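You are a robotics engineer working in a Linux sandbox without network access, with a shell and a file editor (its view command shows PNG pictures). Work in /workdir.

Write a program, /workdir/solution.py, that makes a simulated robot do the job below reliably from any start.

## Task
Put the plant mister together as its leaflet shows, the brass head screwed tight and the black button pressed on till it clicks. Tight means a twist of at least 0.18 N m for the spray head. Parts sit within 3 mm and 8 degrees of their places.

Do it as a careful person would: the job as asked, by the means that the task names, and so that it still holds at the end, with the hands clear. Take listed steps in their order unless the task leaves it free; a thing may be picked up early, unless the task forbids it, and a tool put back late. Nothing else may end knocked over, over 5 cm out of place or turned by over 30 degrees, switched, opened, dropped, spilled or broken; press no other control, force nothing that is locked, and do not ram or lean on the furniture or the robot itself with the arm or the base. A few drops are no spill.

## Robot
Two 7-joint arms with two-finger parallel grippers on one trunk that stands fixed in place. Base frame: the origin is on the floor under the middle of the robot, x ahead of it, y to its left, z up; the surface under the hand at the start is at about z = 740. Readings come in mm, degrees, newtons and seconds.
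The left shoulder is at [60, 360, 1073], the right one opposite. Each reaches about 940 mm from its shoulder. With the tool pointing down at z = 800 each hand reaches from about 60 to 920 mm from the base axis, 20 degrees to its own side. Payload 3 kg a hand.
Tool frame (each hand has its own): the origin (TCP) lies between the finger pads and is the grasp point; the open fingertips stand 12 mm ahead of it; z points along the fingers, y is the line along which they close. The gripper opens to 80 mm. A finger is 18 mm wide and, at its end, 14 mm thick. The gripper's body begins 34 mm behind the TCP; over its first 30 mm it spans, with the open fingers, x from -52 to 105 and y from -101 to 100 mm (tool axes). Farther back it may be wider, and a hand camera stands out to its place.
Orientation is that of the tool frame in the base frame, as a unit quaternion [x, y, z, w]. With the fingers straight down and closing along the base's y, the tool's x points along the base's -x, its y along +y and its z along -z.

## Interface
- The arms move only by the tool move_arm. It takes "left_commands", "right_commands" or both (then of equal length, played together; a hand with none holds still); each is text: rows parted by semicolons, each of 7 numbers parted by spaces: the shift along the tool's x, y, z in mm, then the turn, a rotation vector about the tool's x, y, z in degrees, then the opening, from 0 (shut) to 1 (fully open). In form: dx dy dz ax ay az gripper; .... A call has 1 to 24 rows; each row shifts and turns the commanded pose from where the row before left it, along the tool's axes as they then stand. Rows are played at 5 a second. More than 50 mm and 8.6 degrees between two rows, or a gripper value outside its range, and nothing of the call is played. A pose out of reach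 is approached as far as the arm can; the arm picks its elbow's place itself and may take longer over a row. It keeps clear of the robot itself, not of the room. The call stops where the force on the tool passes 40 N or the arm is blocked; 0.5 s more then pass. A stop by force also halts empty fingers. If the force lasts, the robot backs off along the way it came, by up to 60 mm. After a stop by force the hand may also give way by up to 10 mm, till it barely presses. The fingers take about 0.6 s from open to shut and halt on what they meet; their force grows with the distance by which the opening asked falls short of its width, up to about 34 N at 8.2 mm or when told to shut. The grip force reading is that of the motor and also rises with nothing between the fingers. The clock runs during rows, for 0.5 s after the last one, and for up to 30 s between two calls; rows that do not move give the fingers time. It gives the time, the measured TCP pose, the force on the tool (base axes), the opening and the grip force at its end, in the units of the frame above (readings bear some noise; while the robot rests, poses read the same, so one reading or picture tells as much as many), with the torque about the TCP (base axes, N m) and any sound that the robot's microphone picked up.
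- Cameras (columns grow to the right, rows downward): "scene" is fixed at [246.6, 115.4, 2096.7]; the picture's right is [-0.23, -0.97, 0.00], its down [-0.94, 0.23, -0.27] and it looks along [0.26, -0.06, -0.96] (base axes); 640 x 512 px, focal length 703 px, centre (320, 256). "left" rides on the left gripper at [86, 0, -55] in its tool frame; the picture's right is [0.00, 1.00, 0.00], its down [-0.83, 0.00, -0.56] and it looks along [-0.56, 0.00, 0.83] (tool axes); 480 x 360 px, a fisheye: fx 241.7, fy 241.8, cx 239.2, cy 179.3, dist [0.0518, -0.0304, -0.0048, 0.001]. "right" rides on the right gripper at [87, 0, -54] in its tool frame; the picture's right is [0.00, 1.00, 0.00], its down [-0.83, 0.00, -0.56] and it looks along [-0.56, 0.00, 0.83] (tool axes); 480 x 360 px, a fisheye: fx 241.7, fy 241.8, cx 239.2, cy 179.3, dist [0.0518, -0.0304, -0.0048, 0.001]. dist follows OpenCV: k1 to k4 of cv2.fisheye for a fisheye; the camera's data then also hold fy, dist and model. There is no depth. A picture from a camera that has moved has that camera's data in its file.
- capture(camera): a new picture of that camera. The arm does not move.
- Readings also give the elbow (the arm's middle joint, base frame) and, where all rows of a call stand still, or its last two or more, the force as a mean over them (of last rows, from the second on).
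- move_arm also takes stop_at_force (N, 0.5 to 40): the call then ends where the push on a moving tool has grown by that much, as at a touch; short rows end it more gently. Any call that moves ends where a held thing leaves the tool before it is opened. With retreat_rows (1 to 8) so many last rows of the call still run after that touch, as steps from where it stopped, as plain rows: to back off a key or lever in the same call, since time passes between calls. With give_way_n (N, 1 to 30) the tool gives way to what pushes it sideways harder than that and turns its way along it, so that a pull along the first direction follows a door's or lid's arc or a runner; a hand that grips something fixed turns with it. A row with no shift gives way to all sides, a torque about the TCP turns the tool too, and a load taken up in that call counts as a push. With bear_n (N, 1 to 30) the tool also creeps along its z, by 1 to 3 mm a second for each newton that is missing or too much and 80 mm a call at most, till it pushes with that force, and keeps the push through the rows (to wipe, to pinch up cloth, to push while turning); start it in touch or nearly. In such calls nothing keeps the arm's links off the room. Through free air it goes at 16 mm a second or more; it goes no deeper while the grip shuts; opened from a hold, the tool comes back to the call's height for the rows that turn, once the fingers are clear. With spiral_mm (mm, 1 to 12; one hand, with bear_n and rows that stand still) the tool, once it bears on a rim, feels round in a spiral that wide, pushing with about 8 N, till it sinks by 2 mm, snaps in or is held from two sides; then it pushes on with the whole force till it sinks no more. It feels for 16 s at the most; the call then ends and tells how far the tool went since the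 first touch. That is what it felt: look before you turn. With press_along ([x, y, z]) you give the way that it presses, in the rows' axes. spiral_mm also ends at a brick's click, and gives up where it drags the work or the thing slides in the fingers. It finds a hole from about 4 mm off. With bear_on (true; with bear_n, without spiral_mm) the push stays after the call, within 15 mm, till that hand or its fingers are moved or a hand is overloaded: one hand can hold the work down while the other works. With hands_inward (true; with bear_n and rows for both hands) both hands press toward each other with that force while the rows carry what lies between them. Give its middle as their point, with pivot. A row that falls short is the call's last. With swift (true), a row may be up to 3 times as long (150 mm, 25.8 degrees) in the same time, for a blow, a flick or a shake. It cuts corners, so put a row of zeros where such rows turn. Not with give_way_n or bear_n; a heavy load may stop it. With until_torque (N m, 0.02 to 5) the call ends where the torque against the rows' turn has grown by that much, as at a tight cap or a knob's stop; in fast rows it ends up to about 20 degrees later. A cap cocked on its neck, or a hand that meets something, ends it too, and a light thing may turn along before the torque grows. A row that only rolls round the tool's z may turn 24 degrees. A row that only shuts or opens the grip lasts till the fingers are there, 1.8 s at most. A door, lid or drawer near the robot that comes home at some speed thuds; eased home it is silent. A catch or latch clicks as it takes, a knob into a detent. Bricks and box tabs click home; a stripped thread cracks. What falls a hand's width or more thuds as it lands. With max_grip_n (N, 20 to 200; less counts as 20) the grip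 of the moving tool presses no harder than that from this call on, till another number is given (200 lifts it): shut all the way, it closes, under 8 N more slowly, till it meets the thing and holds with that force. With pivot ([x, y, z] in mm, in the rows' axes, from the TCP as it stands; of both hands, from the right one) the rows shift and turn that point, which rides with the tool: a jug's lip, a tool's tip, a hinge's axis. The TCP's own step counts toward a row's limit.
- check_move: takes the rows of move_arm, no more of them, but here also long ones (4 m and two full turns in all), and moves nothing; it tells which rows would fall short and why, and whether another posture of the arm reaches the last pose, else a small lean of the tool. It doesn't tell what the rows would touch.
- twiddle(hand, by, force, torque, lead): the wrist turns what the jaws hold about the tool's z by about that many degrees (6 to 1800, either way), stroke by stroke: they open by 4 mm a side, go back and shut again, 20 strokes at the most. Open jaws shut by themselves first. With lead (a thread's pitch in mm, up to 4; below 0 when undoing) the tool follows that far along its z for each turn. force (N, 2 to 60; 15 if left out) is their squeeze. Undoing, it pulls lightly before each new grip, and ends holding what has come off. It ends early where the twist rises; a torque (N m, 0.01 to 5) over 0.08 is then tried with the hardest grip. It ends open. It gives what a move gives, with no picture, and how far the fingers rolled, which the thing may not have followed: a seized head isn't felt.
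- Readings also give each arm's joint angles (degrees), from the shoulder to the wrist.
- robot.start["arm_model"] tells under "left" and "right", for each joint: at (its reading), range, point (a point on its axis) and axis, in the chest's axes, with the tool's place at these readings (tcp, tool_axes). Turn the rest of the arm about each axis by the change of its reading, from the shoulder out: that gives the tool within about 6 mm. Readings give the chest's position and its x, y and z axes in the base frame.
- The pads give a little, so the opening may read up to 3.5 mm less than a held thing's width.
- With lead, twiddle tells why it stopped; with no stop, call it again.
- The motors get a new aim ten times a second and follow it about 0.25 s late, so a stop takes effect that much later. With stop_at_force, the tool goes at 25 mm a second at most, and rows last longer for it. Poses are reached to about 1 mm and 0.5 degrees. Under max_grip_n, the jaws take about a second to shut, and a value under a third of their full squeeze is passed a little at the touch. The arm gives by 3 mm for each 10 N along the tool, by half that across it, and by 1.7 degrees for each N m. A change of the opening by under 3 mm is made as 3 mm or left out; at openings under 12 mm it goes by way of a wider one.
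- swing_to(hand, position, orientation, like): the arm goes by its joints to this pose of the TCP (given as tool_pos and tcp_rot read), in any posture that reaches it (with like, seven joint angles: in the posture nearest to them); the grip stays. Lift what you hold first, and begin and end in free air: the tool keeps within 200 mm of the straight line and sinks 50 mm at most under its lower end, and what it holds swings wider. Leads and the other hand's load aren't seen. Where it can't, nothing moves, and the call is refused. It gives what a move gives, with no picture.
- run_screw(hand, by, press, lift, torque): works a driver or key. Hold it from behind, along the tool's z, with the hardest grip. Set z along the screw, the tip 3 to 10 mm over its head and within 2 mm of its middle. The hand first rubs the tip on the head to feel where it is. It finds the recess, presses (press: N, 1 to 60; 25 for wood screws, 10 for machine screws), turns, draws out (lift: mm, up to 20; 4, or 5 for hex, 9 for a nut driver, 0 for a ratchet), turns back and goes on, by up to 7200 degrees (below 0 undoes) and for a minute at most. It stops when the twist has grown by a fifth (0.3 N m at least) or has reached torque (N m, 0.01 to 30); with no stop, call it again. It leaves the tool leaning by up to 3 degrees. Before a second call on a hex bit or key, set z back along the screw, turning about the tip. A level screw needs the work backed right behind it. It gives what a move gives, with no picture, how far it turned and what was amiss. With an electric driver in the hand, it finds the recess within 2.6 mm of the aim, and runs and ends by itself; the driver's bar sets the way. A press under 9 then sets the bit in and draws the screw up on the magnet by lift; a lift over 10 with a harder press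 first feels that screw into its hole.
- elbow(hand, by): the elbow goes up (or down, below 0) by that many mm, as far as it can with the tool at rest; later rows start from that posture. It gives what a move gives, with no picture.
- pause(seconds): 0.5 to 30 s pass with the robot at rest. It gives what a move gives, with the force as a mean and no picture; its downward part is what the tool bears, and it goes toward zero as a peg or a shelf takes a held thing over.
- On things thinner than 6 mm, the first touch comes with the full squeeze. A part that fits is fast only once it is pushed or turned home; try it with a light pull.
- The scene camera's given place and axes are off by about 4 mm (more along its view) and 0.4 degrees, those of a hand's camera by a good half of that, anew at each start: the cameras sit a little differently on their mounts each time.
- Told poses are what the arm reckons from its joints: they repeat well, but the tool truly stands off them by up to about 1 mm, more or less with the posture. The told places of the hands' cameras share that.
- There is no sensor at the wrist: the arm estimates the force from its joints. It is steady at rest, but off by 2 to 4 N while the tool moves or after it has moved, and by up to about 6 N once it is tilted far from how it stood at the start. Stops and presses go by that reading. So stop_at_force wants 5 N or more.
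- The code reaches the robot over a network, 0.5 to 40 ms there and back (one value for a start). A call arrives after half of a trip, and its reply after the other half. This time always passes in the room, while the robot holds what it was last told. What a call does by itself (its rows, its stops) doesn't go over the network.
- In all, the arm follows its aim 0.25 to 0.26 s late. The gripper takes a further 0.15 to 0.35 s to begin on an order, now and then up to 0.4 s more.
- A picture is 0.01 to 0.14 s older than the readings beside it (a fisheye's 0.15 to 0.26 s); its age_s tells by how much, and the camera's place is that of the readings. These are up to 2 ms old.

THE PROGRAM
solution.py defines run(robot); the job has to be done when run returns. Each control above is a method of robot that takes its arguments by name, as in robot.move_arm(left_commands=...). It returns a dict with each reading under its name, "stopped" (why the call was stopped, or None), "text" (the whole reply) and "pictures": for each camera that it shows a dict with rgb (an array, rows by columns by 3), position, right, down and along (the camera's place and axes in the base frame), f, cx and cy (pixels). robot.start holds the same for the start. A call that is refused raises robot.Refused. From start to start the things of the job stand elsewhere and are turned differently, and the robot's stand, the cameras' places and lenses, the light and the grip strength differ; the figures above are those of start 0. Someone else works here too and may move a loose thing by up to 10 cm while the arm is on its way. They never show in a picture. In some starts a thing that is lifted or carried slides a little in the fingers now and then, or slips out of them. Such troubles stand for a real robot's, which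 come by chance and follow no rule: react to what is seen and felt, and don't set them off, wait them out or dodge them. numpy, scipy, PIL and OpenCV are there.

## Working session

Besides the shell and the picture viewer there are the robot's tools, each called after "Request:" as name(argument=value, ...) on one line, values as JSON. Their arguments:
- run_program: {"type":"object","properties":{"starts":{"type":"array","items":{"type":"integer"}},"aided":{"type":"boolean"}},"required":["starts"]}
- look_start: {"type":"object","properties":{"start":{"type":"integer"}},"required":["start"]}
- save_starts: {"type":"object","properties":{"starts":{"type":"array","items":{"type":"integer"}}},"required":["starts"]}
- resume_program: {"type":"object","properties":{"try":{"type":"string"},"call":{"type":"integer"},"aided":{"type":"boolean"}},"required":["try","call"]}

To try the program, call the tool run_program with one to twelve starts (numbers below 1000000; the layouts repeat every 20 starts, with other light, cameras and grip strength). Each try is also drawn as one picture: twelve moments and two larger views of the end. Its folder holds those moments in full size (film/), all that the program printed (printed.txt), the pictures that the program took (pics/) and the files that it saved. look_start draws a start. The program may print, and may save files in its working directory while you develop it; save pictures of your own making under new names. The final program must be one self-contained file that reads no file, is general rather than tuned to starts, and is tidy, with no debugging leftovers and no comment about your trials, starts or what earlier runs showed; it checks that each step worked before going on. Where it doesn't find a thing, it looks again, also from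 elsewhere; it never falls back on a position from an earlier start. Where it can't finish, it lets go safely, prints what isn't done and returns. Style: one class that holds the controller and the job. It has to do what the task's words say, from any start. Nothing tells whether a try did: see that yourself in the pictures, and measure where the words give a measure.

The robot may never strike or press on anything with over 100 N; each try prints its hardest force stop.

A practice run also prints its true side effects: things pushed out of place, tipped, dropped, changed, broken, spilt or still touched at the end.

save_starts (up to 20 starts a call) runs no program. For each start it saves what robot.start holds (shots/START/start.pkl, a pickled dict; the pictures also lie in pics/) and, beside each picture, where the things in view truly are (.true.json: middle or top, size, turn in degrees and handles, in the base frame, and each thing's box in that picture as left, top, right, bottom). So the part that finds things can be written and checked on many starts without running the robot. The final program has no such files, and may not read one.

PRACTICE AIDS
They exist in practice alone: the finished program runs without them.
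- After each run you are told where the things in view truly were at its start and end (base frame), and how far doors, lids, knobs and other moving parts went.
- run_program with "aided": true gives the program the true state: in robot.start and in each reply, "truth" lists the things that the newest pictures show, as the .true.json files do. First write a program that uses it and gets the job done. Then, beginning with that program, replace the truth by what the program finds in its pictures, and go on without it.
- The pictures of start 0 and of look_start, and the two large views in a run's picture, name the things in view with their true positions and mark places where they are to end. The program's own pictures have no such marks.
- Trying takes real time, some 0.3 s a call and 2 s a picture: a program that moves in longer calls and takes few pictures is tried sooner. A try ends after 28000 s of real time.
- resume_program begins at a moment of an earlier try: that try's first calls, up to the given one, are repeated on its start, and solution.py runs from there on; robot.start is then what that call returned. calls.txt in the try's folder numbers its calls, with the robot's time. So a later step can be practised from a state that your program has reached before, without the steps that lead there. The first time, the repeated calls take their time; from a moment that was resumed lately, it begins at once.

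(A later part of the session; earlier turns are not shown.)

View /tmp/leaf.png

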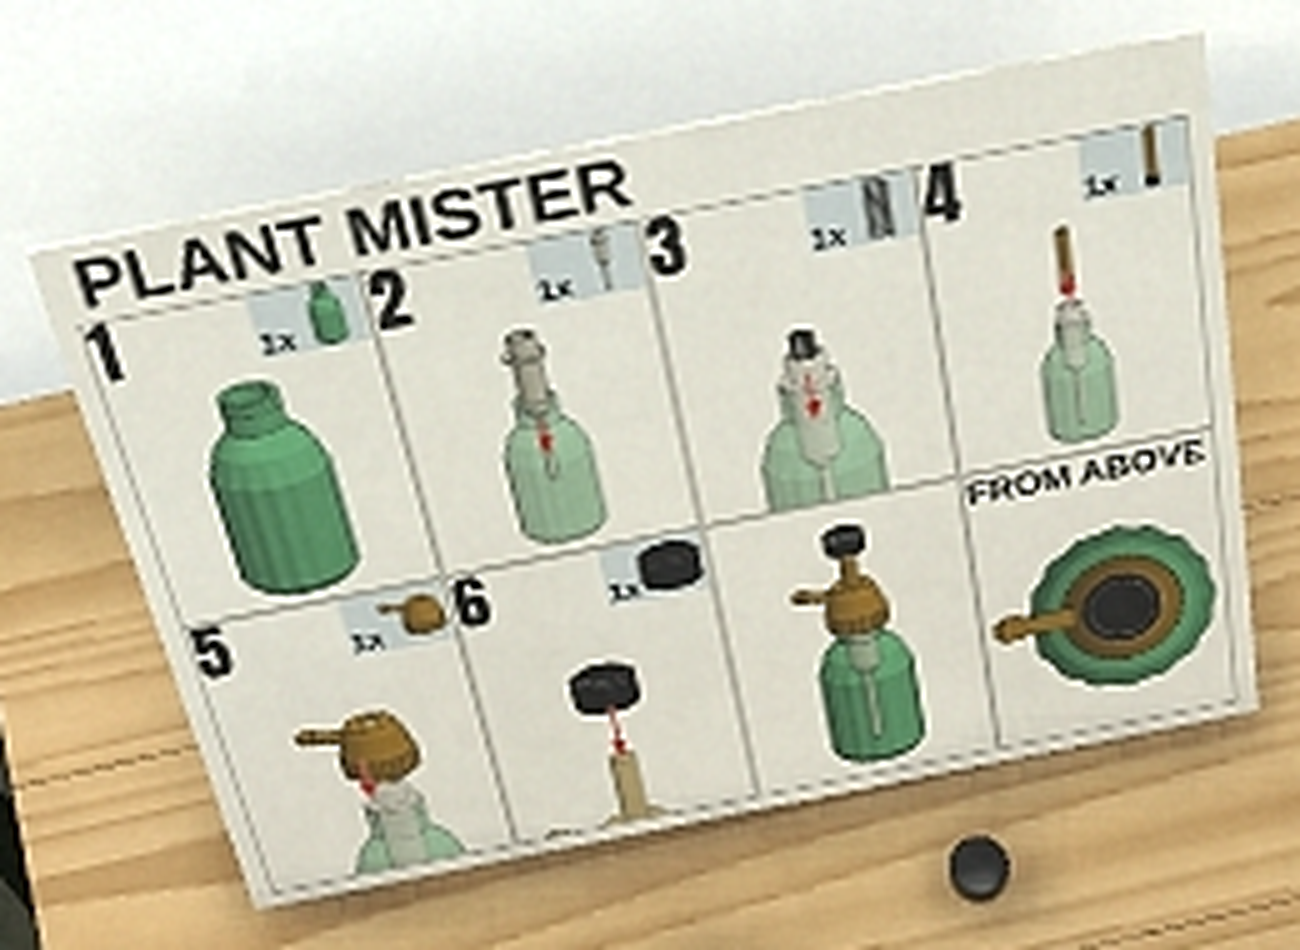

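View /tmp/sc0.png

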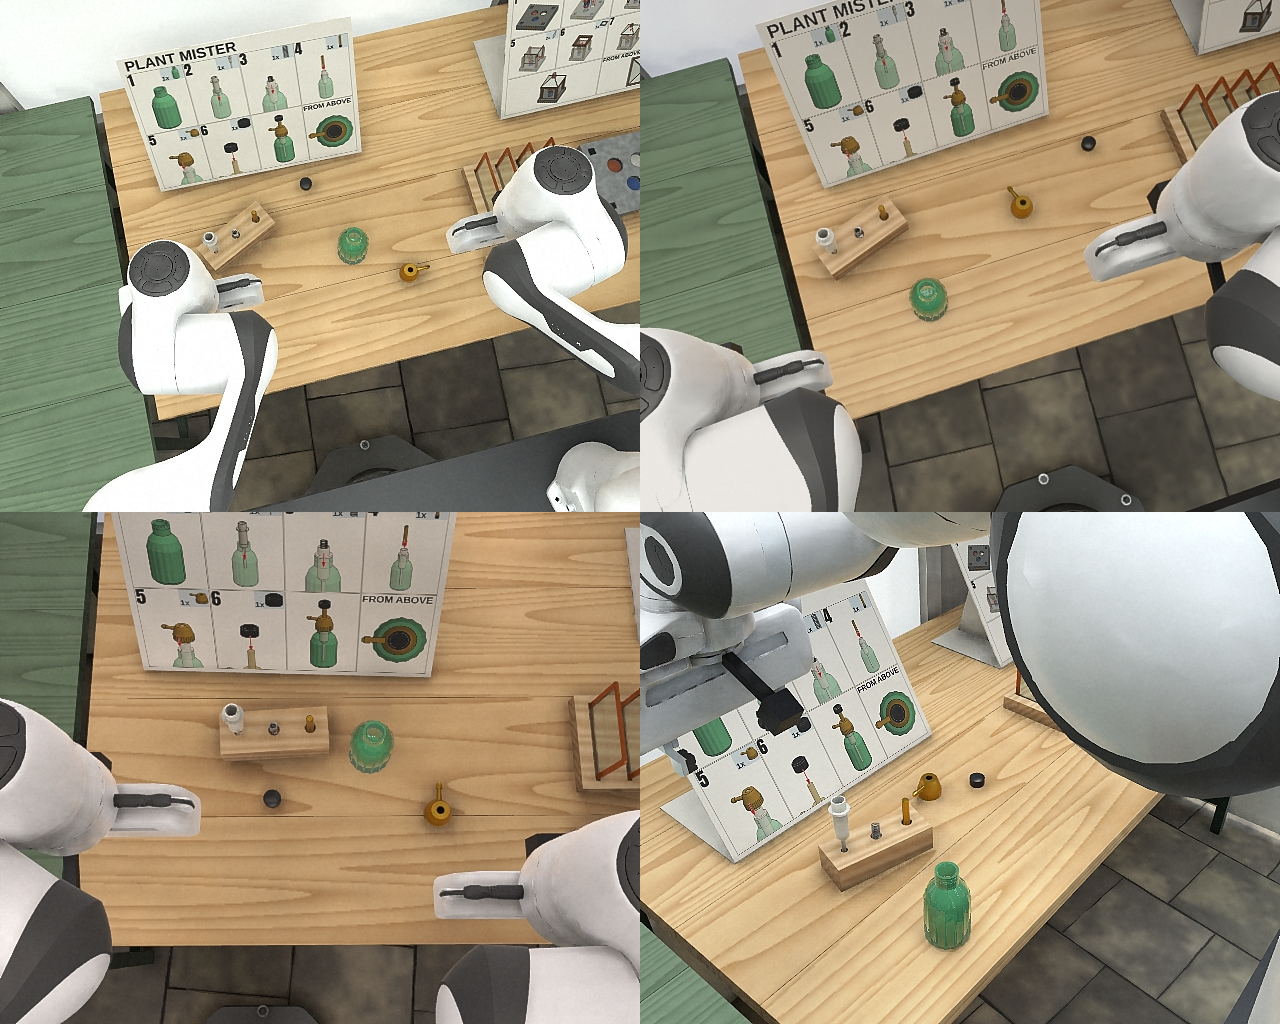

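View /tmp/sc4.png

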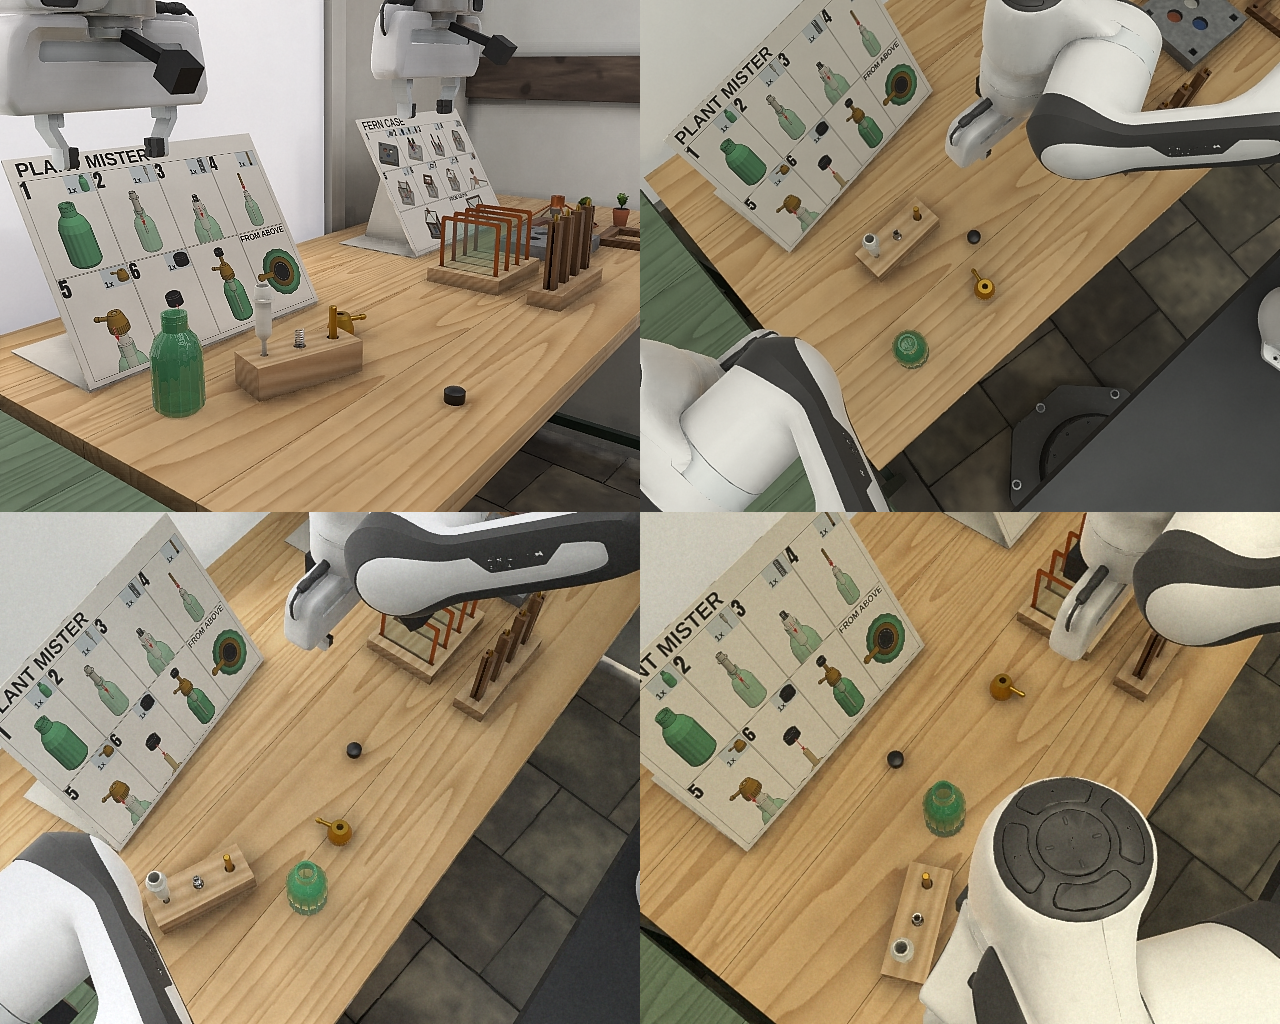

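View /tmp/sc8.png

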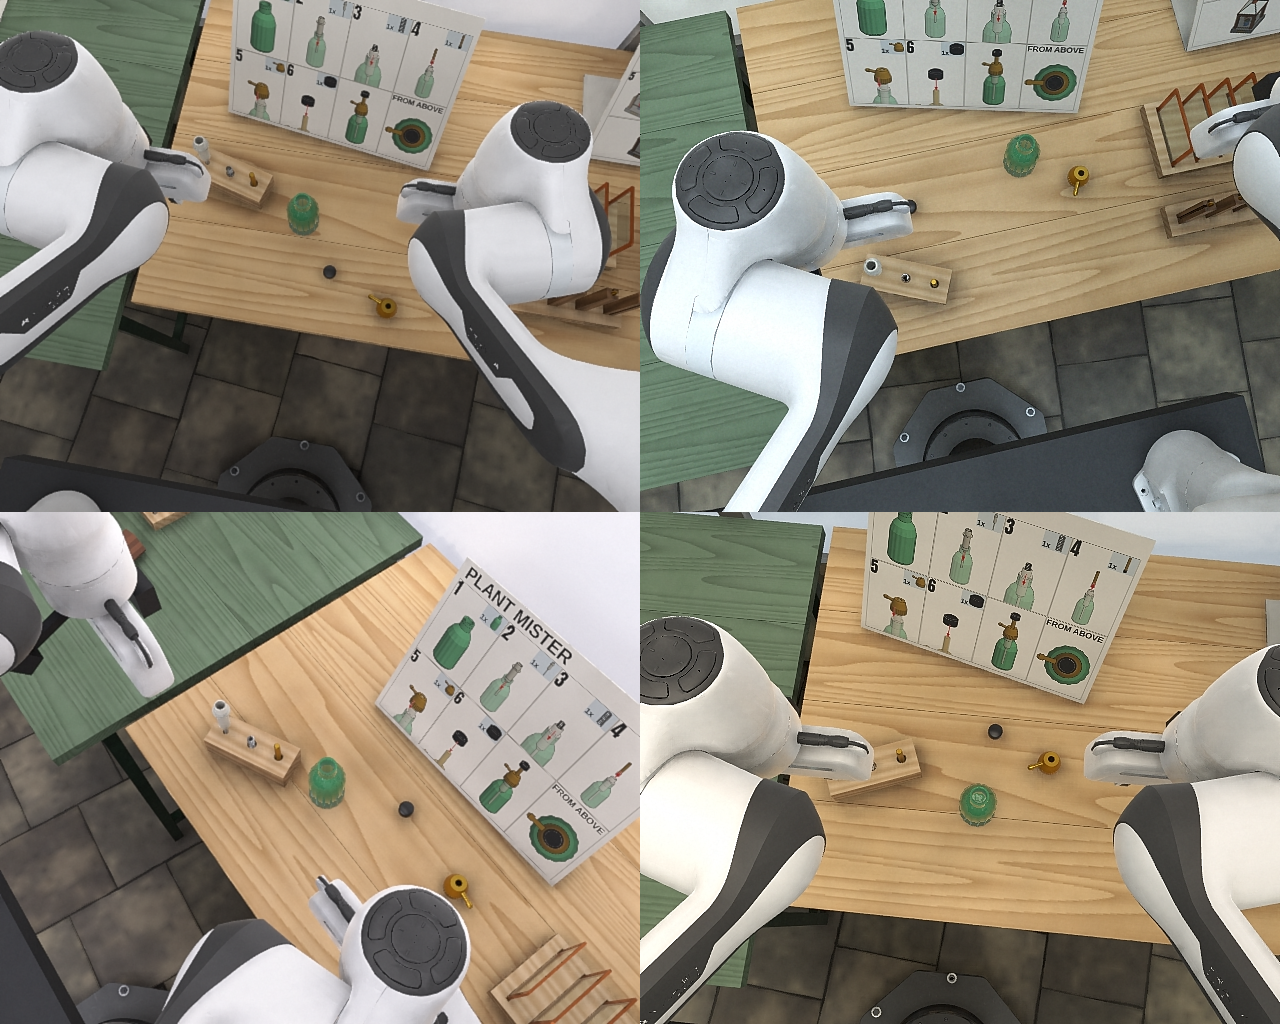

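```bash
cd /workdir; python3 -c "
import json,pickle
for s in range(20):
    seen={}
    for c in ['scene','left','right']:
        d=json.load(open(f'shots/{s}/pics/000_{c}.true.json'))
        for t in d['things']:
            seen.setdefault(t['name'],t)
    for n,t in seen.items():
        if n in ['pump parts holder','mister leaflet','pane holder','post holder']:
            print(s,n,t['centre'],t['size'],t['yaw'],t['tilt'],t['foot_top_z'], {k:v for k,v in t.items() if k not in ['name','centre','size','yaw','tilt','foot_top_z','box']})
" | grep -v -e 'pane holder' -e 'post holder'; cat shots/4/pics/000_scene.true.json | head -c 1500
```

```text
1 pump parts holder [739.0, 225.0, 761.0] [150.0, 60.0, 42.0] -70.0 0 [740.0, 782.0] {}
2 pump parts holder [651.0, -71.0, 761.0] [150.0, 60.0, 42.0] -86.0 0 [740.0, 782.0] {}
3 pump parts holder [653.0, 89.0, 761.0] [150.0, 60.0, 42.0] -105.0 0 [740.0, 782.0] {}
4 pump parts holder [629.0, -5.0, 761.0] [150.0, 60.0, 42.0] -108.0 0 [740.0, 782.0] {}
4 mister leaflet [886.0, -29.0, 873.0] [420.0, 193.0, 265.0] -92.0 0 [740.0, 1005.0] {}
5 pump parts holder [641.0, 72.0, 761.0] [150.0, 60.0, 42.0] -86.0 0 [740.0, 782.0] {}
5 mister leaflet [892.0, 45.0, 873.0] [420.0, 193.0, 265.0] -79.0 0 [740.0, 1005.0] {}
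6 pump parts holder [628.0, 72.0, 761.0] [150.0, 60.0, 42.0] -113.0 0 [740.0, 782.0] {}
6 mister leaflet [896.0, -92.0, 873.0] [420.0, 193.0, 265.0] -82.0 0 [740.0, 1005.0] {}
8 pump parts holder [727.0, 212.0, 761.0] [150.0, 60.0, 42.0] -105.0 0 [740.0, 782.0] {}
10 pump parts holder [614.0, 223.0, 761.0] [150.0, 60.0, 42.0] -64.0 0 [740.0, 782.0] {}
11 pump parts holder [594.0, 158.0, 761.0] [150.0, 60.0, 42.0] -69.0 0 [740.0, 782.0] {}
12 pump parts holder [756.0, 113.0, 761.0] [150.0, 60.0, 42.0] -90.0 0 [740.0, 782.0] {}
13 pump parts holder [763.0, 105.0, 761.0] [150.0, 60.0, 42.0] -109.0 0 [740.0, 782.0] {}
13 mister leaflet [971.0, -5.0, 873.0] [420.0, 193.0, 265.0] -85.0 0 [740.0, 1005.0] {}
14 pump parts holder [732.0, 114.0, 761.0] [150.0, 60.0, 42.0] -78.0 0 [740.0, 782.0] {}
15 pump parts holder [546.0, 70.0, 761.0] [150.0, 60.0, 42.0] -61.0 0 [740.0, 782.0] {}
16 pump parts holder [622.0, 72.0, 761.0] [150.0, 60.0, 42.0] -71.0 0 [740.0, 782.0] {}
16 mister leaflet [855.0, 4.0, 873.0] [420.0, 193.0, 265.0] -88.0 0 [740.0, 1005.0] {}
17 pump parts holder [665.0, 173.0, 761.0] [150.0, 60.0, 42.0] -90.0 0 [740.0, 782.0] {}
17 mister leaflet [876.0, -19.0, 873.0] [420.0, 193.0, 265.0] -87.0 0 [740.0, 1005.0] {}
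18 pump parts holder [603.0, 165.0, 761.0] [150.0, 60.0, 42.0] -87.0 0 [740.0, 782.0] {}
19 pump parts holder [678.0, -9.0, 761.0] [150.0, 60.0, 42.0] -72.0 0 [740.0, 782.0] {}
{"time_s": 0.0, "things": [{"name": "mister bottle", "centre": [685.0, 141.0, 797.0], "size": [58.0, 58.0, 115.0], "yaw": -60.0, "tilt": 0, "foot_top_z": [740.0, 855.0], "box": [149, 309, 206, 418]}, {"name": "pump barrel", "centre": [646.0, 41.0, 807.0], "size": [27.0, 27.0, 122.0], "yaw": -108.0, "tilt": 2, "foot_top_z": [746.0, 868.0], "box": [251, 284, 275, 357]}, {"name": "pump spring", "centre": [629.0, -5.0, 788.0], "size": [12.0, 12.0, 32.0], "yaw": -108.0, "tilt": 0, "foot_top_z": [772.0, 804.0], "box": [295, 328, 305, 348]}, {"name": "pump plunger", "centre": [614.0, -53.0, 793.0], "size": [12.0, 12.0, 62.0], "yaw": -108.0, "tilt": 0, "foot_top_z": [762.0, 824.0], "box": [329, 305, 337, 340]}, {"name": "spray head", "centre": [668.0, -158.0, 756.0], "size": [59.0, 37.0, 32.0], "yaw": 61.0, "tilt": 0, "foot_top_z": [740.0, 772.0], "box": [327, 311, 367, 335]}, {"name": "thumb button", "centre": [447.0, -66.0, 748.0], "size": [25.0, 25.0, 15.0], "yaw": 96.0, "tilt": 0, "foot_top_z": [740.0, 755.0], "box": [443, 385, 466, 406]}, {"name": "pump parts holder", "centre": [629.0, -5.0, 761.0], "size": [150.0, 60.0, 42.0], "yaw": -108.0, "tilt": 0, "foot_top_z": [740.0, 782.0], "box": [234, 327, 363, 402]}, {"name": "corner post", "centre": [487.0, -460.0, 819.0], "size": [18.0, 18.0, 140.0], "yaw": 0.0, "tilt": 0, "foot_top_z": [748.0, 889.0], "box": [543, 214, 564, 291]}, {"name": "clear pane", "centre": [637.0, -469.0, 803.0], "size": [110.0, 3.0, 110.0], "yaw": 0.0, "ti
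```

Request:
look_start(start=4)

```text
time: 0.0
left_tool_pos: [634.5, 237.2, 1047.7]
left_tcp_rot: [0.0, 1.0, 0.0, 0.0]
left_force: [0.0, 0.0, 0.0]
left_moment: [0.0, 0.0, 0.0]
left_width: 79.9
left_gripper_force: 0.0
left_joint angles: [7.3, 8.0, 5.0, 111.9, -0.8, 60.1, 12.7]
left_elbow: [183.3, 337.1, 1374.0]
right_tool_pos: [558.6, -171.1, 1066.5]
right_tcp_rot: [-0.002, 1.0, 0.0, 0.001]
right_force: [0.0, 0.0, 0.0]
right_moment: [0.0, 0.0, 0.0]
right_width: 79.9
right_gripper_force: 0.2
right_joint angles: [13.6, -2.2, 7.0, 121.9, 0.3, 60.3, 20.3]
right_elbow: [125.0, -334.1, 1391.9]
chest position: [-0.1, 0.1, 1073.0]
chest axes: [[1.0, 0.0004, 0.0], [-0.0004, 1.0, 0.0], [0.0, 0.0, 1.0]]
pictures: runs/002_start4/pics/000_scene.png, runs/002_start4/pics/000_right.png, runs/002_start4/pics/000_left.png
```

```bash
cd /workdir; python3 -c "
from PIL import Image
im=Image.open('/workdir/shots/4/pics/000_scene.png').crop((130,260,490,430)).resize((1440,680),Image.LANCZOS); im.save('/tmp/a.png')
"; ls; ls pics
```

```text
pics
runs
shots
start0
```

View /tmp/a.png

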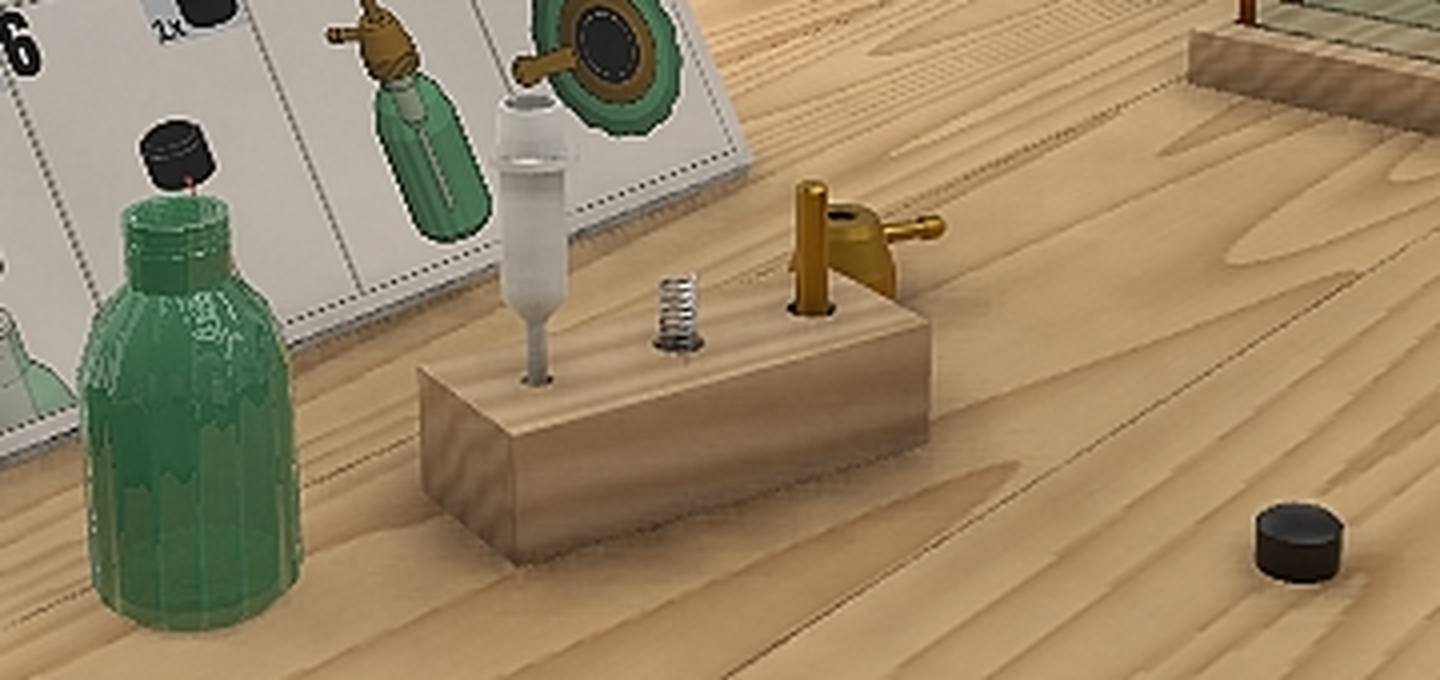

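View /workdir/runs/002_start4/pics/000_scene.png

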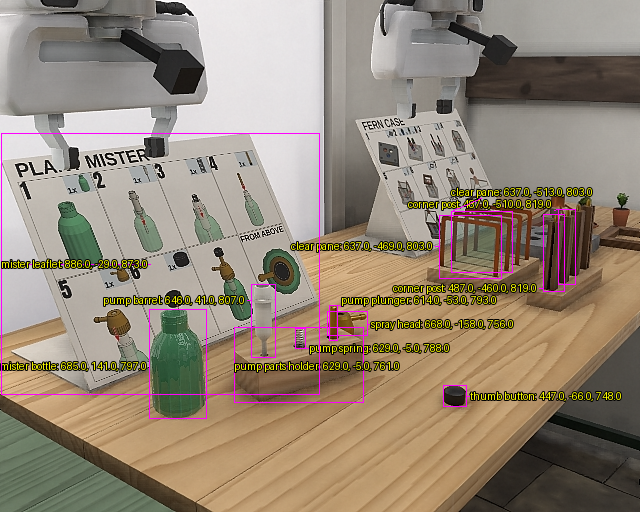

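```bash
cd /workdir; python3 -c "
from PIL import Image
im=Image.new('RGB',(1440,1080))
for i,s in enumerate([0,4,7,9,13,16,17,18,19]):
    im.paste(Image.open(f'/workdir/shots/{s}/pics/000_left.png'),((i%3)*480,(i//3)*360))
im.save('/tmp/a.png')
"; python3 -c "import torch" ; python3 -c "import sklearn"; python3 -c "import mujoco"; pip list 2>/dev/null; which gcc g++; free -g
```

```text
               total        used        free      shared  buff/cache   available
Mem:               3           0           3           0           0           3
Swap:              0           0           0Traceback (most recent call last):
  File "<string>", line 1, in <module>
    import torch
ModuleNotFoundError: No module named 'torch'
Traceback (most recent call last):
  File "<string>", line 1, in <module>
    import sklearn
ModuleNotFoundError: No module named 'sklearn'
which: no gcc in (/usr/local/sbin:/usr/local/bin:/usr/sbin:/usr/bin:/sbin:/bin)
which: no g++ in (/usr/local/sbin:/usr/local/bin:/usr/sbin:/usr/bin:/sbin:/bin)
```

View /tmp/a.png

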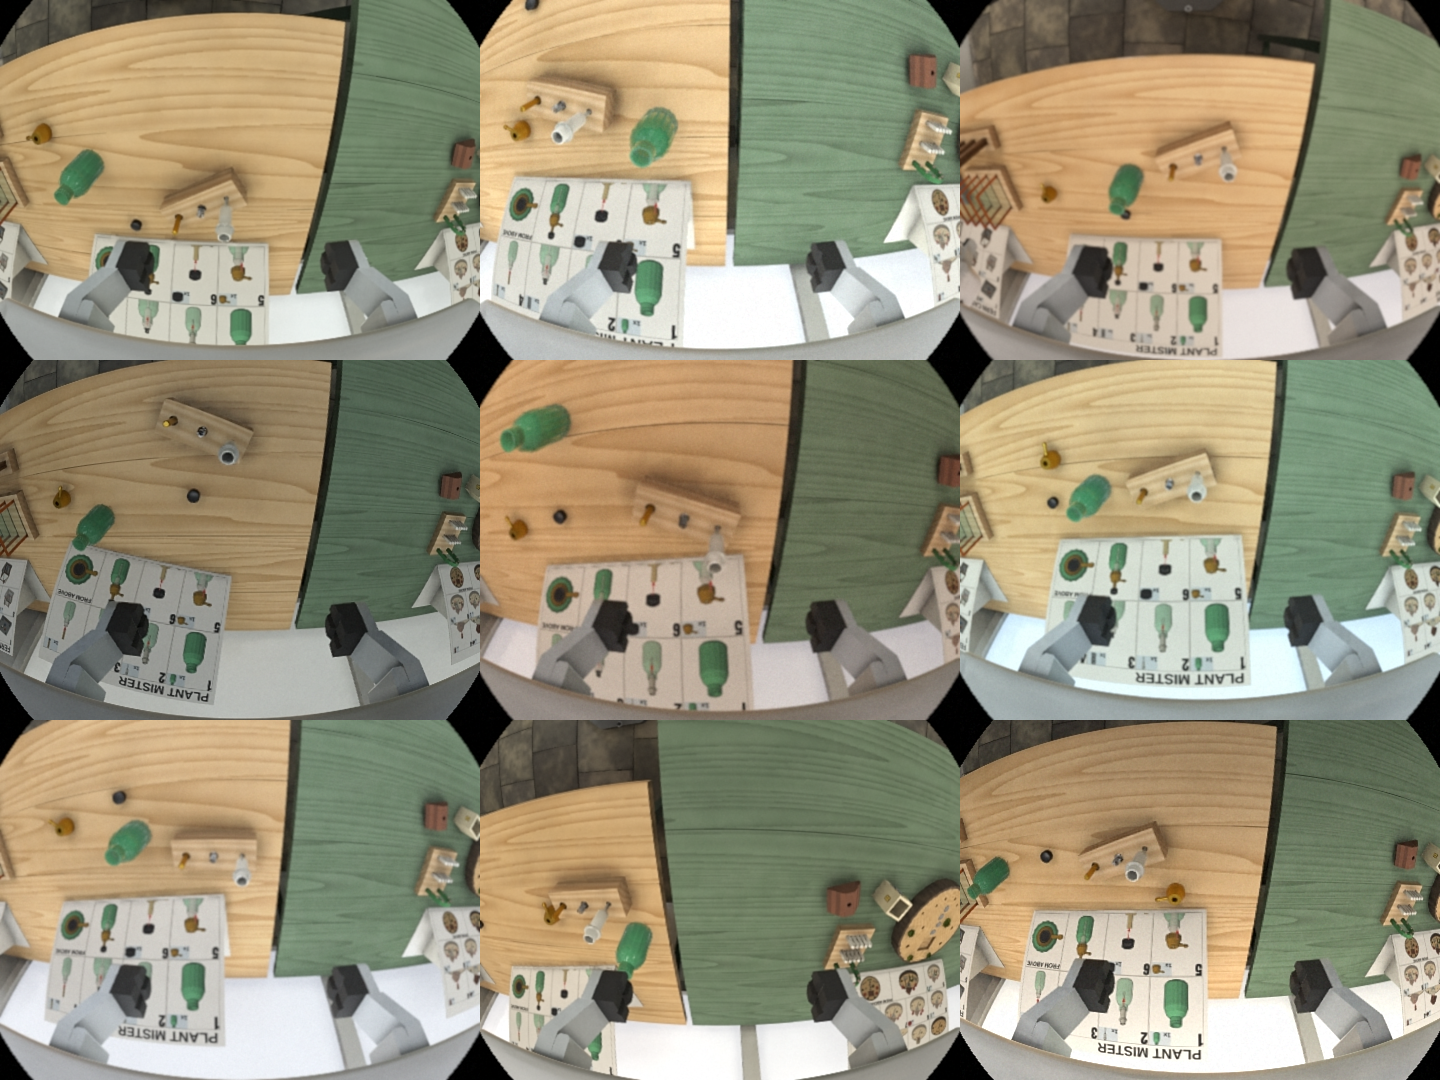

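```bash
mkdir -p /workdir/dev; cd /workdir; cat > dev/base.py <<'EOF'
import time, pickle
import numpy as np
import cv2
from scipy.spatial.transform import Rotation as Rot

def down(yaw=0.0):
    return Rot.from_euler('z', yaw, degrees=True).as_matrix() @ np.diag([-1.0, 1.0, -1.0])

class B:
    def __init__(s, robot):
        s.r = robot; s.last = robot.start; s.grip = {h: min(1.0, robot.start[h+'_width']/80) for h in ('left','right')}
        s.truth = {}; s.note(robot.start); s.shots=[]
    def note(s, rep):
        s.last = rep
        for t in rep.get('truth', []) or []:
            s.truth[t['name']] = t
        return rep
    def pose(s, h):
        return np.array(s.last[h+'_tool_pos'], float), Rot.from_quat(s.last[h+'_tcp_rot']).as_matrix()
    def rows(s, h, p1, R1, g, step=40, turn=8):
        p0, R0 = s.pose(h)
        rv = Rot.from_matrix(R0.T @ R1).as_rotvec()
        n = max(1, int(np.ceil(max(np.linalg.norm(p1-p0)/step, np.degrees(np.linalg.norm(rv))/turn))))
        out = []
        for i in range(n):
            R = R0 @ Rot.from_rotvec(rv*i/n).as_matrix()
            out.append([*(R.T @ (p1-p0)/n), *np.degrees(rv/n), g])
        return out
    def play(s, h, rows, **kw):
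        txt = '; '.join(' '.join(f'{v:.3f}' for v in r) for r in rows)
        return s.note(s.r.move_arm(**{h+'_commands': txt}, **kw))
    def go(s, h, p, R=None, g=None, step=40, **kw):
        p = np.array(p, float)
        if R is None: R = s.pose(h)[1]
        if g is not None: s.grip[h] = g
        while True:
            rows = s.rows(h, p, R, s.grip[h], step)
            rep = s.play(h, rows[:24], **kw)
            if len(rows) <= 24 or rep['stopped']: break
        q, Q = s.pose(h)
        print(f"go {h} {np.round(p,1)} err {np.round(q-p,1)} rot {np.degrees(Rot.from_matrix(R.T@Q).magnitude()):.2f} F {rep[h+'_force']} M {rep[h+'_moment']} w {rep[h+'_width']} gf {rep[h+'_gripper_force']} stop {rep['stopped']} t {rep['time']}")
        return rep
    def jaw(s, h, g, **kw):
        s.grip[h] = g
        rep = s.play(h, [[0,0,0,0,0,0,g]], **kw)
        print(f"jaw {h} {g} w {rep[h+'_width']} gf {rep[h+'_gripper_force']} F {rep[h+'_force']} stop {rep['stopped']}")
        return rep
    def cap(s, c, tag=''):
        rep = s.note(s.r.capture(camera=c))
        pic = dict(rep['pictures'][c])
        s.shots.append(dict(tag=tag, cam=c, pic=pic, truth=rep.get('truth'), **{k: v for k, v in rep.items() if k.startswith(('left_','right_'))}))
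        return pic
    def dump(s):
        pickle.dump(s.shots, open('shots.pkl', 'wb'))
    def T(s, n):
        return np.array(s.truth[n]['centre'], float)
EOF
cat dev/base.py > solution.py; cat >> solution.py <<'EOF'

def run(robot):
    b = B(robot)
    print(robot.start.keys()); print(robot.start['truth'])
    t0=time.time()
    rep = b.go('left', [500,250,1000], down())
    print(time.time()-t0, rep.keys(), rep['text'], list(rep['pictures'].keys()), rep.get('truth'))
    t0=time.time(); b.cap('left'); print(time.time()-t0, b.last['text'], b.last.get('truth'))
    b.go('right', [450,-400,1100], down())
    for n,z in [('pump barrel',900),('pump spring',900),('pump plunger',900),('mister bottle',880)]:
        c=b.T(n)
        b.go('left',[c[0],c[1],930],down(25))
        b.go('left',[c[0],c[1],z],down(25))
        b.cap('left',n)
    c=b.T('pump spring')
    b.go('left',[c[0],c[1],930],down(-65))
    b.go('left',[c[0],c[1],900],down(-65)); b.cap('left','spring2')
    b.go('left',[450,300,1000],down())
    for n,z in [('spray head',800),('thumb button',790)]:
        c=b.T(n)
        b.go('right',[c[0],c[1],950],down())
        b.go('right',[c[0],c[1],z+50],down())
        b.cap('right',n)
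        if n=='spray head':
            b.go('right',[c[0],c[1],z+30],down()); b.cap('right',n)
        b.go('right',[c[0],c[1],950],down())
    b.dump()
EOF
```

```text
(no output)
```

Request:
run_program(starts=[0], aided=true)

```text
start 0: the program crashed; ended at 1 s after 2 calls; force stops 0; side effects: none; picture: runs/003_start0/film.png
truly, at the start (base frame, mm): mister bottle middle [594.0, -36.0, 797.0], turned 178.0 degrees; pump barrel middle [649.0, 225.0, 807.0], turned -63.0 degrees; pump spring middle [669.0, 180.0, 788.0], turned -63.0 degrees; pump plunger middle [692.0, 136.0, 793.0], turned -63.0 degrees; spray head middle [522.0, -145.0, 756.0], turned 89.0 degrees; thumb button middle [753.0, 20.0, 748.0], turned -58.0 degrees; corner post middle [487.0, -310.0, 819.0], turned 0.0 degrees; corner post middle [487.0, -360.0, 819.0], turned -90.0 degrees; corner post middle [487.0, -410.0, 819.0], turned -90.0 degrees; clear pane middle [637.0, -319.0, 803.0], turned 0.0 degrees; clear pane middle [637.0, -363.0, 803.0], turned 0.0 degrees; corner post middle [487.0, -460.0, 819.0], turned 180.0 degrees; post holder middle [487.0, -385.0, 753.0], turned -90.0 degrees; clear pane middle [637.0, -407.0, 803.0], turned 0.0 degrees; clear pane middle [637.0, -451.0, 803.0], turned 0.0 degrees; pane holder middle [637.0, -385.0, 753.0], turned -90.0 degrees
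truly, at the end (base frame, mm): mister bottle middle [594.0, -36.0, 797.0], turned 178.0 degrees; pump barrel middle [649.0, 225.0, 807.0], turned -63.0 degrees; pump spring middle [669.0, 180.0, 788.0], turned -63.0 degrees; pump plunger middle [692.0, 136.0, 793.0], turned -63.0 degrees; spray head middle [522.0, -145.0, 756.0], turned 89.0 degrees; thumb button middle [753.0, 20.0, 748.0], turned -58.0 degrees; corner post middle [487.0, -310.0, 819.0], turned 0.0 degrees; corner post middle [487.0, -360.0, 819.0], turned -90.0 degrees; corner post middle [487.0, -410.0, 819.0], turned -90.0 degrees; clear pane middle [637.0, -319.0, 803.0], turned 0.0 degrees; clear pane middle [637.0, -363.0, 803.0], turned 0.0 degrees; corner post middle [487.0, -460.0, 819.0], turned 180.0 degrees; pump parts holder middle [669.0, 180.0, 761.0], turned -63.0 degrees; post holder middle [487.0, -385.0, 753.0], turned -90.0 degrees; clear pane middle [637.0, -407.0, 803.0], turned 0.0 degrees; clear pane middle [637.0, -451.0, 803.0], turned 0.0 degrees
-63.0, 'tilt': 0, 'foot_top_z': [762.0, 824.0]}, {'name': 'spray head', 'centre': [522.0, -145.0, 756.0], 'size': [59.0, 37.0, 32.0], 'yaw': 89.0, 'tilt': 0, 'foot_top_z': [740.0, 772.0]}, {'name': 'thumb button', 'centre': [753.0, 20.0, 748.0], 'size': [25.0, 25.0, 15.0], 'yaw': -58.0, 'tilt': 0, 'foot_top_z': [740.0, 755.0]}, {'name': 'corner post', 'centre': [487.0, -310.0, 819.0], 'size': [18.0, 18.0, 140.0], 'yaw': 0.0, 'tilt': 0, 'foot_top_z': [748.0, 889.0]}, {'name': 'corner post', 'centre': [487.0, -360.0, 819.0], 'size': [18.0, 18.0, 140.0], 'yaw': -90.0, 'tilt': 0, 'foot_top_z': [748.0, 889.0]}, {'name': 'corner post', 'centre': [487.0, -410.0, 819.0], 'size': [18.0, 18.0, 140.0], 'yaw': -90.0, 'tilt': 0, 'foot_top_z':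 [748.0, 889.0]}, {'name': 'clear pane', 'centre': [637.0, -319.0, 803.0], 'size': [110.0, 3.0, 110.0], 'yaw': 0.0, 'tilt': 0, 'foot_top_z': [748.0, 858.0]}, {'name': 'clear pane', 'centre': [637.0, -363.0, 803.0], 'size': [110.0, 3.0, 110.0], 'yaw': 0.0, 'tilt': 0, 'foot_top_z': [748.0, 858.0]}, {'name': 'corner post', 'centre': [487.0, -460.0, 819.0], 'size': [18.0, 18.0, 140.0], 'yaw': 180.0, 'tilt': 0, 'foot_top_z': [748.0, 889.0]}, {'name': 'pump parts holder', 'centre': [669.0, 180.0, 761.0], 'size': [150.0, 60.0, 42.0], 'yaw': -63.0, 'tilt': 0, 'foot_top_z': [740.0, 782.0]}, {'name': 'post holder', 'centre': [487.0, -385.0, 753.0], 'size': [200.0, 56.0, 26.0], 'yaw': -90.0, 'tilt': 0, 'foot_top_z': [740.0, 766.0]}, {'name': 'clear pane', 'centre': [637.0, -407.0, 803.0], 'size': [110.0, 3.0, 110.0], 'yaw': 0.0, 'tilt': 0, 'foot_top_z': [748.0, 858.0]}, {'name': 'clear pane', 'centre': [637.0, -451.0, 803.0], 'size': [110.0, 3.0, 110.0], 'yaw': 0.0, 'tilt': 0, 'foot_top_z': [748.0, 858.0]}]
Traceback (most recent call last):
  File "solution.py", line 65, in run
    b.go('right', [450,-400,1100], down())
    ~~~~^^^^^^^^^^^^^^^^^^^^^^^^^^^^^^^^^^
  File "solution.py", line 37, in go
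    rows = s.rows(h, p, R, s.grip[h], step)
  File "solution.py", line 21, in rows
    p0, R0 = s.pose(h)
             ~~~~~~^^^
  File "solution.py", line 19, in pose
    return np.array(s.last[h+'_tool_pos'], float), Rot.from_quat(s.last[h+'_tcp_rot']).as_matrix()
                    ~~~~~~^^^^^^^^^^^^^^^
KeyError: 'right_tool_pos'
```

```bash
cd /workdir; ls -R runs/003_start0 | head -30; cat runs/003_start0/calls.txt | cut -c1-400; cut -c1-900 runs/003_start0/printed.txt | tail -n +3
```

```text
runs/003_start0:
calls.txt
film
film.png
pics
printed.txt
solution.py

runs/003_start0/film:
00_0s.png
01_0s.png
02_0s.png
03_0s.png
04_0s.png
05_0s.png
06_1s.png
07_1s.png
08_1s.png
09_1s.png
10_1s.png
11_1s.png

runs/003_start0/pics:
000_left.json
000_left.png
000_right.json
000_right.png
000_scene.json
000_scene.png
002_left.json
1 0.9 s move_arm
2 1.0 s capture
go left [ 500.  250. 1000.] err [-0.2  0.   0. ] rot 0.11 F [-1.4, -0.6, 1.0] M [-0.06, -0.14, 0.18] w 80.0 gf 0.2 stop None t 0.9
0.4123814105987549 dict_keys(['stopped', 'text', 'time', 'left_tool_pos', 'left_tcp_rot', 'left_force', 'left_moment', 'left_width', 'left_gripper_force', 'left_joint angles', 'left_elbow', 'right_tool_pos', 'right_tcp_rot', 'right_force', 'right_moment', 'right_width', 'right_gripper_force', 'right_joint angles', 'right_elbow', "left joints allow a turn about the tool's z of", 'chest position', 'chest axes', 'truth', 'pictures']) time: 0.9
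left_tool_pos: [499.8, 250.0, 1000.0]
left_tcp_rot: [0.0, 1.0, 0.0, -0.001]
left_force: [-1.4, -0.6, 1.0]
left_moment: [-0.06, -0.14, 0.18]
left_width: 80.0
left_gripper_force: 0.2
left_joint angles: [6.5, -10.6, 7.5, 141.8, 1.9, 48.8, 12.7]
left_elbow: [81.1, 347.0, 1399.0]
right_tool_pos: [485.1, -245.4, 1026.7]
right_tcp_rot: [0.0, 1.0, 0.0, 0.0]
right_force: [0.6, 0.9, 0.0]
right_moment: [-0.19, 0.16, 0.13]
right_width: 80.0
right_gripper_force: 0.1
right_joint angles: [5.6, -15.4, 9.3, 142.3, 3.1, 53.0, 12.7]
right_elbow: [52.9, -347.2, 1399.0]
left joints allow a turn about the tool's z of: [220.0, -110.0]
chest position: [-0.3, -0.0, 1073.1]
chest axes: [[1.0, 0.0, 0.0003], [0.0, 1.0, 0.0], [-0.0003, 0.0, 1.0]] [] [{'name': 'mister bottle', 'centre': [594.0, -36.0, 797.0], 'size': [58.0, 58.0, 115.0], 'yaw': 178.0, 'tilt': 0, 'foot_top_z': [740.0, 855.0]}, {'name': 'pump barrel', 'centre': [649.0, 225.0, 807.0], 'size': [27.0, 27.0, 122.0], 'yaw': -63.0, 'tilt': 2, 'foot_top_z': [746.0, 868.0]}, {'name': 'pump spring', 'centre': [669.0, 180.0, 788.0], 'size': [12.0, 12.0, 32.0], 'yaw': -63.0, 'tilt': 0, 'foot_top_z': [772.0, 804.0]}, {'name': 'pump plunger', 'centre': [692.0, 136.0, 793.0], 'size': [12.0, 12.0, 62.0], 'yaw': -63.0, 'tilt': 0, 'foot_top_z': [762.0, 824.0]}, {'name': 'spray head', 'centre': [522.0, -145.0, 756.0], 'size': [59.0, 37.0, 32.0], 'yaw': 89.0, 'tilt': 0, 'foot_top_z': [740.0, 772.0]}, {'name': 'thumb button', 'centre': [753.0, 20.0, 748.0], 'size': [25.0, 25.0, 15.0], 'yaw': -58.0, 'tilt': 0, 'foot_
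0.9573376178741455 taken [{'name': 'mister bottle', 'centre': [594.0, -36.0, 797.0], 'size': [58.0, 58.0, 115.0], 'yaw': 178.0, 'tilt': 0, 'foot_top_z': [740.0, 855.0]}, {'name': 'pump barrel', 'centre': [649.0, 225.0, 807.0], 'size': [27.0, 27.0, 122.0], 'yaw': -63.0, 'tilt': 2, 'foot_top_z': [746.0, 868.0]}, {'name': 'pump spring', 'centre': [669.0, 180.0, 788.0], 'size': [12.0, 12.0, 32.0], 'yaw': -63.0, 'tilt': 0, 'foot_top_z': [772.0, 804.0]}, {'name': 'pump plunger', 'centre': [692.0, 136.0, 793.0], 'size': [12.0, 12.0, 62.0], 'yaw': -63.0, 'tilt': 0, 'foot_top_z': [762.0, 824.0]}, {'name': 'spray head', 'centre': [522.0, -145.0, 756.0], 'size': [59.0, 37.0, 32.0], 'yaw': 89.0, 'tilt': 0, 'foot_top_z': [740.0, 772.0]}, {'name': 'thumb button', 'centre': [753.0, 20.0, 748.0], 'size': [25.0, 25.0, 15.0], 'yaw': -58.0, 'tilt': 0, 'foot_top_z': [740.0, 755.0]}, {'name': 'corner post', 
Traceback (most recent call last):
  File "solution.py", line 65, in run
    b.go('right', [450,-400,1100], down())
    ~~~~^^^^^^^^^^^^^^^^^^^^^^^^^^^^^^^^^^
  File "solution.py", line 37, in go
    rows = s.rows(h, p, R, s.grip[h], step)
  File "solution.py", line 21, in rows
    p0, R0 = s.pose(h)
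             ~~~~~~^^^
  File "solution.py", line 19, in pose
    return np.array(s.last[h+'_tool_pos'], float), Rot.from_quat(s.last[h+'_tcp_rot']).as_matrix()
                    ~~~~~~^^^^^^^^^^^^^^^
KeyError: 'right_tool_pos'
```

```bash
cd /workdir; python3 - <<'EOF'
s=open('dev/base.py').read()
s=s.replace("s.r = robot; s.last = robot.start;","s.r = robot; s.last = dict(robot.start);")
s=s.replace("        s.last = rep\n","        s.last.update(rep)\n")
s=s.replace("**{k: v for k, v in rep.items() if k.startswith","**{k: v for k, v in s.last.items() if k.startswith")
open('dev/base.py','w').write(s)
EOF
cat dev/base.py > solution.py; cat >> solution.py <<'EOF'

def run(robot):
    b = B(robot)
    rep = b.go('left', [500,250,1000], down())
    b.go('right', [450,-400,1100], down())
    for n,z in [('pump barrel',890),('pump spring',890),('pump plunger',890),('mister bottle',880)]:
        c=b.T(n)
        b.go('left',[c[0],c[1],930],down(25))
        b.go('left',[c[0],c[1],z],down(25))
        b.cap('left',n)
    c=b.T('pump spring')
    b.go('left',[c[0],c[1],930],down(-63))
    b.go('left',[c[0],c[1],890],down(-63)); b.cap('left','spring2')
    b.go('left',[450,300,1000],down())
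    for n,z in [('spray head',800),('thumb button',790)]:
        c=b.T(n)
        b.go('right',[c[0],c[1],950],down())
        b.go('right',[c[0],c[1],z+50],down())
        b.cap('right',n)
        if n=='spray head':
            b.go('right',[c[0],c[1],z+30],down()); b.cap('right',n)
        b.go('right',[c[0],c[1],950],down())
    b.dump()
EOF
```

```text
(no output)
```

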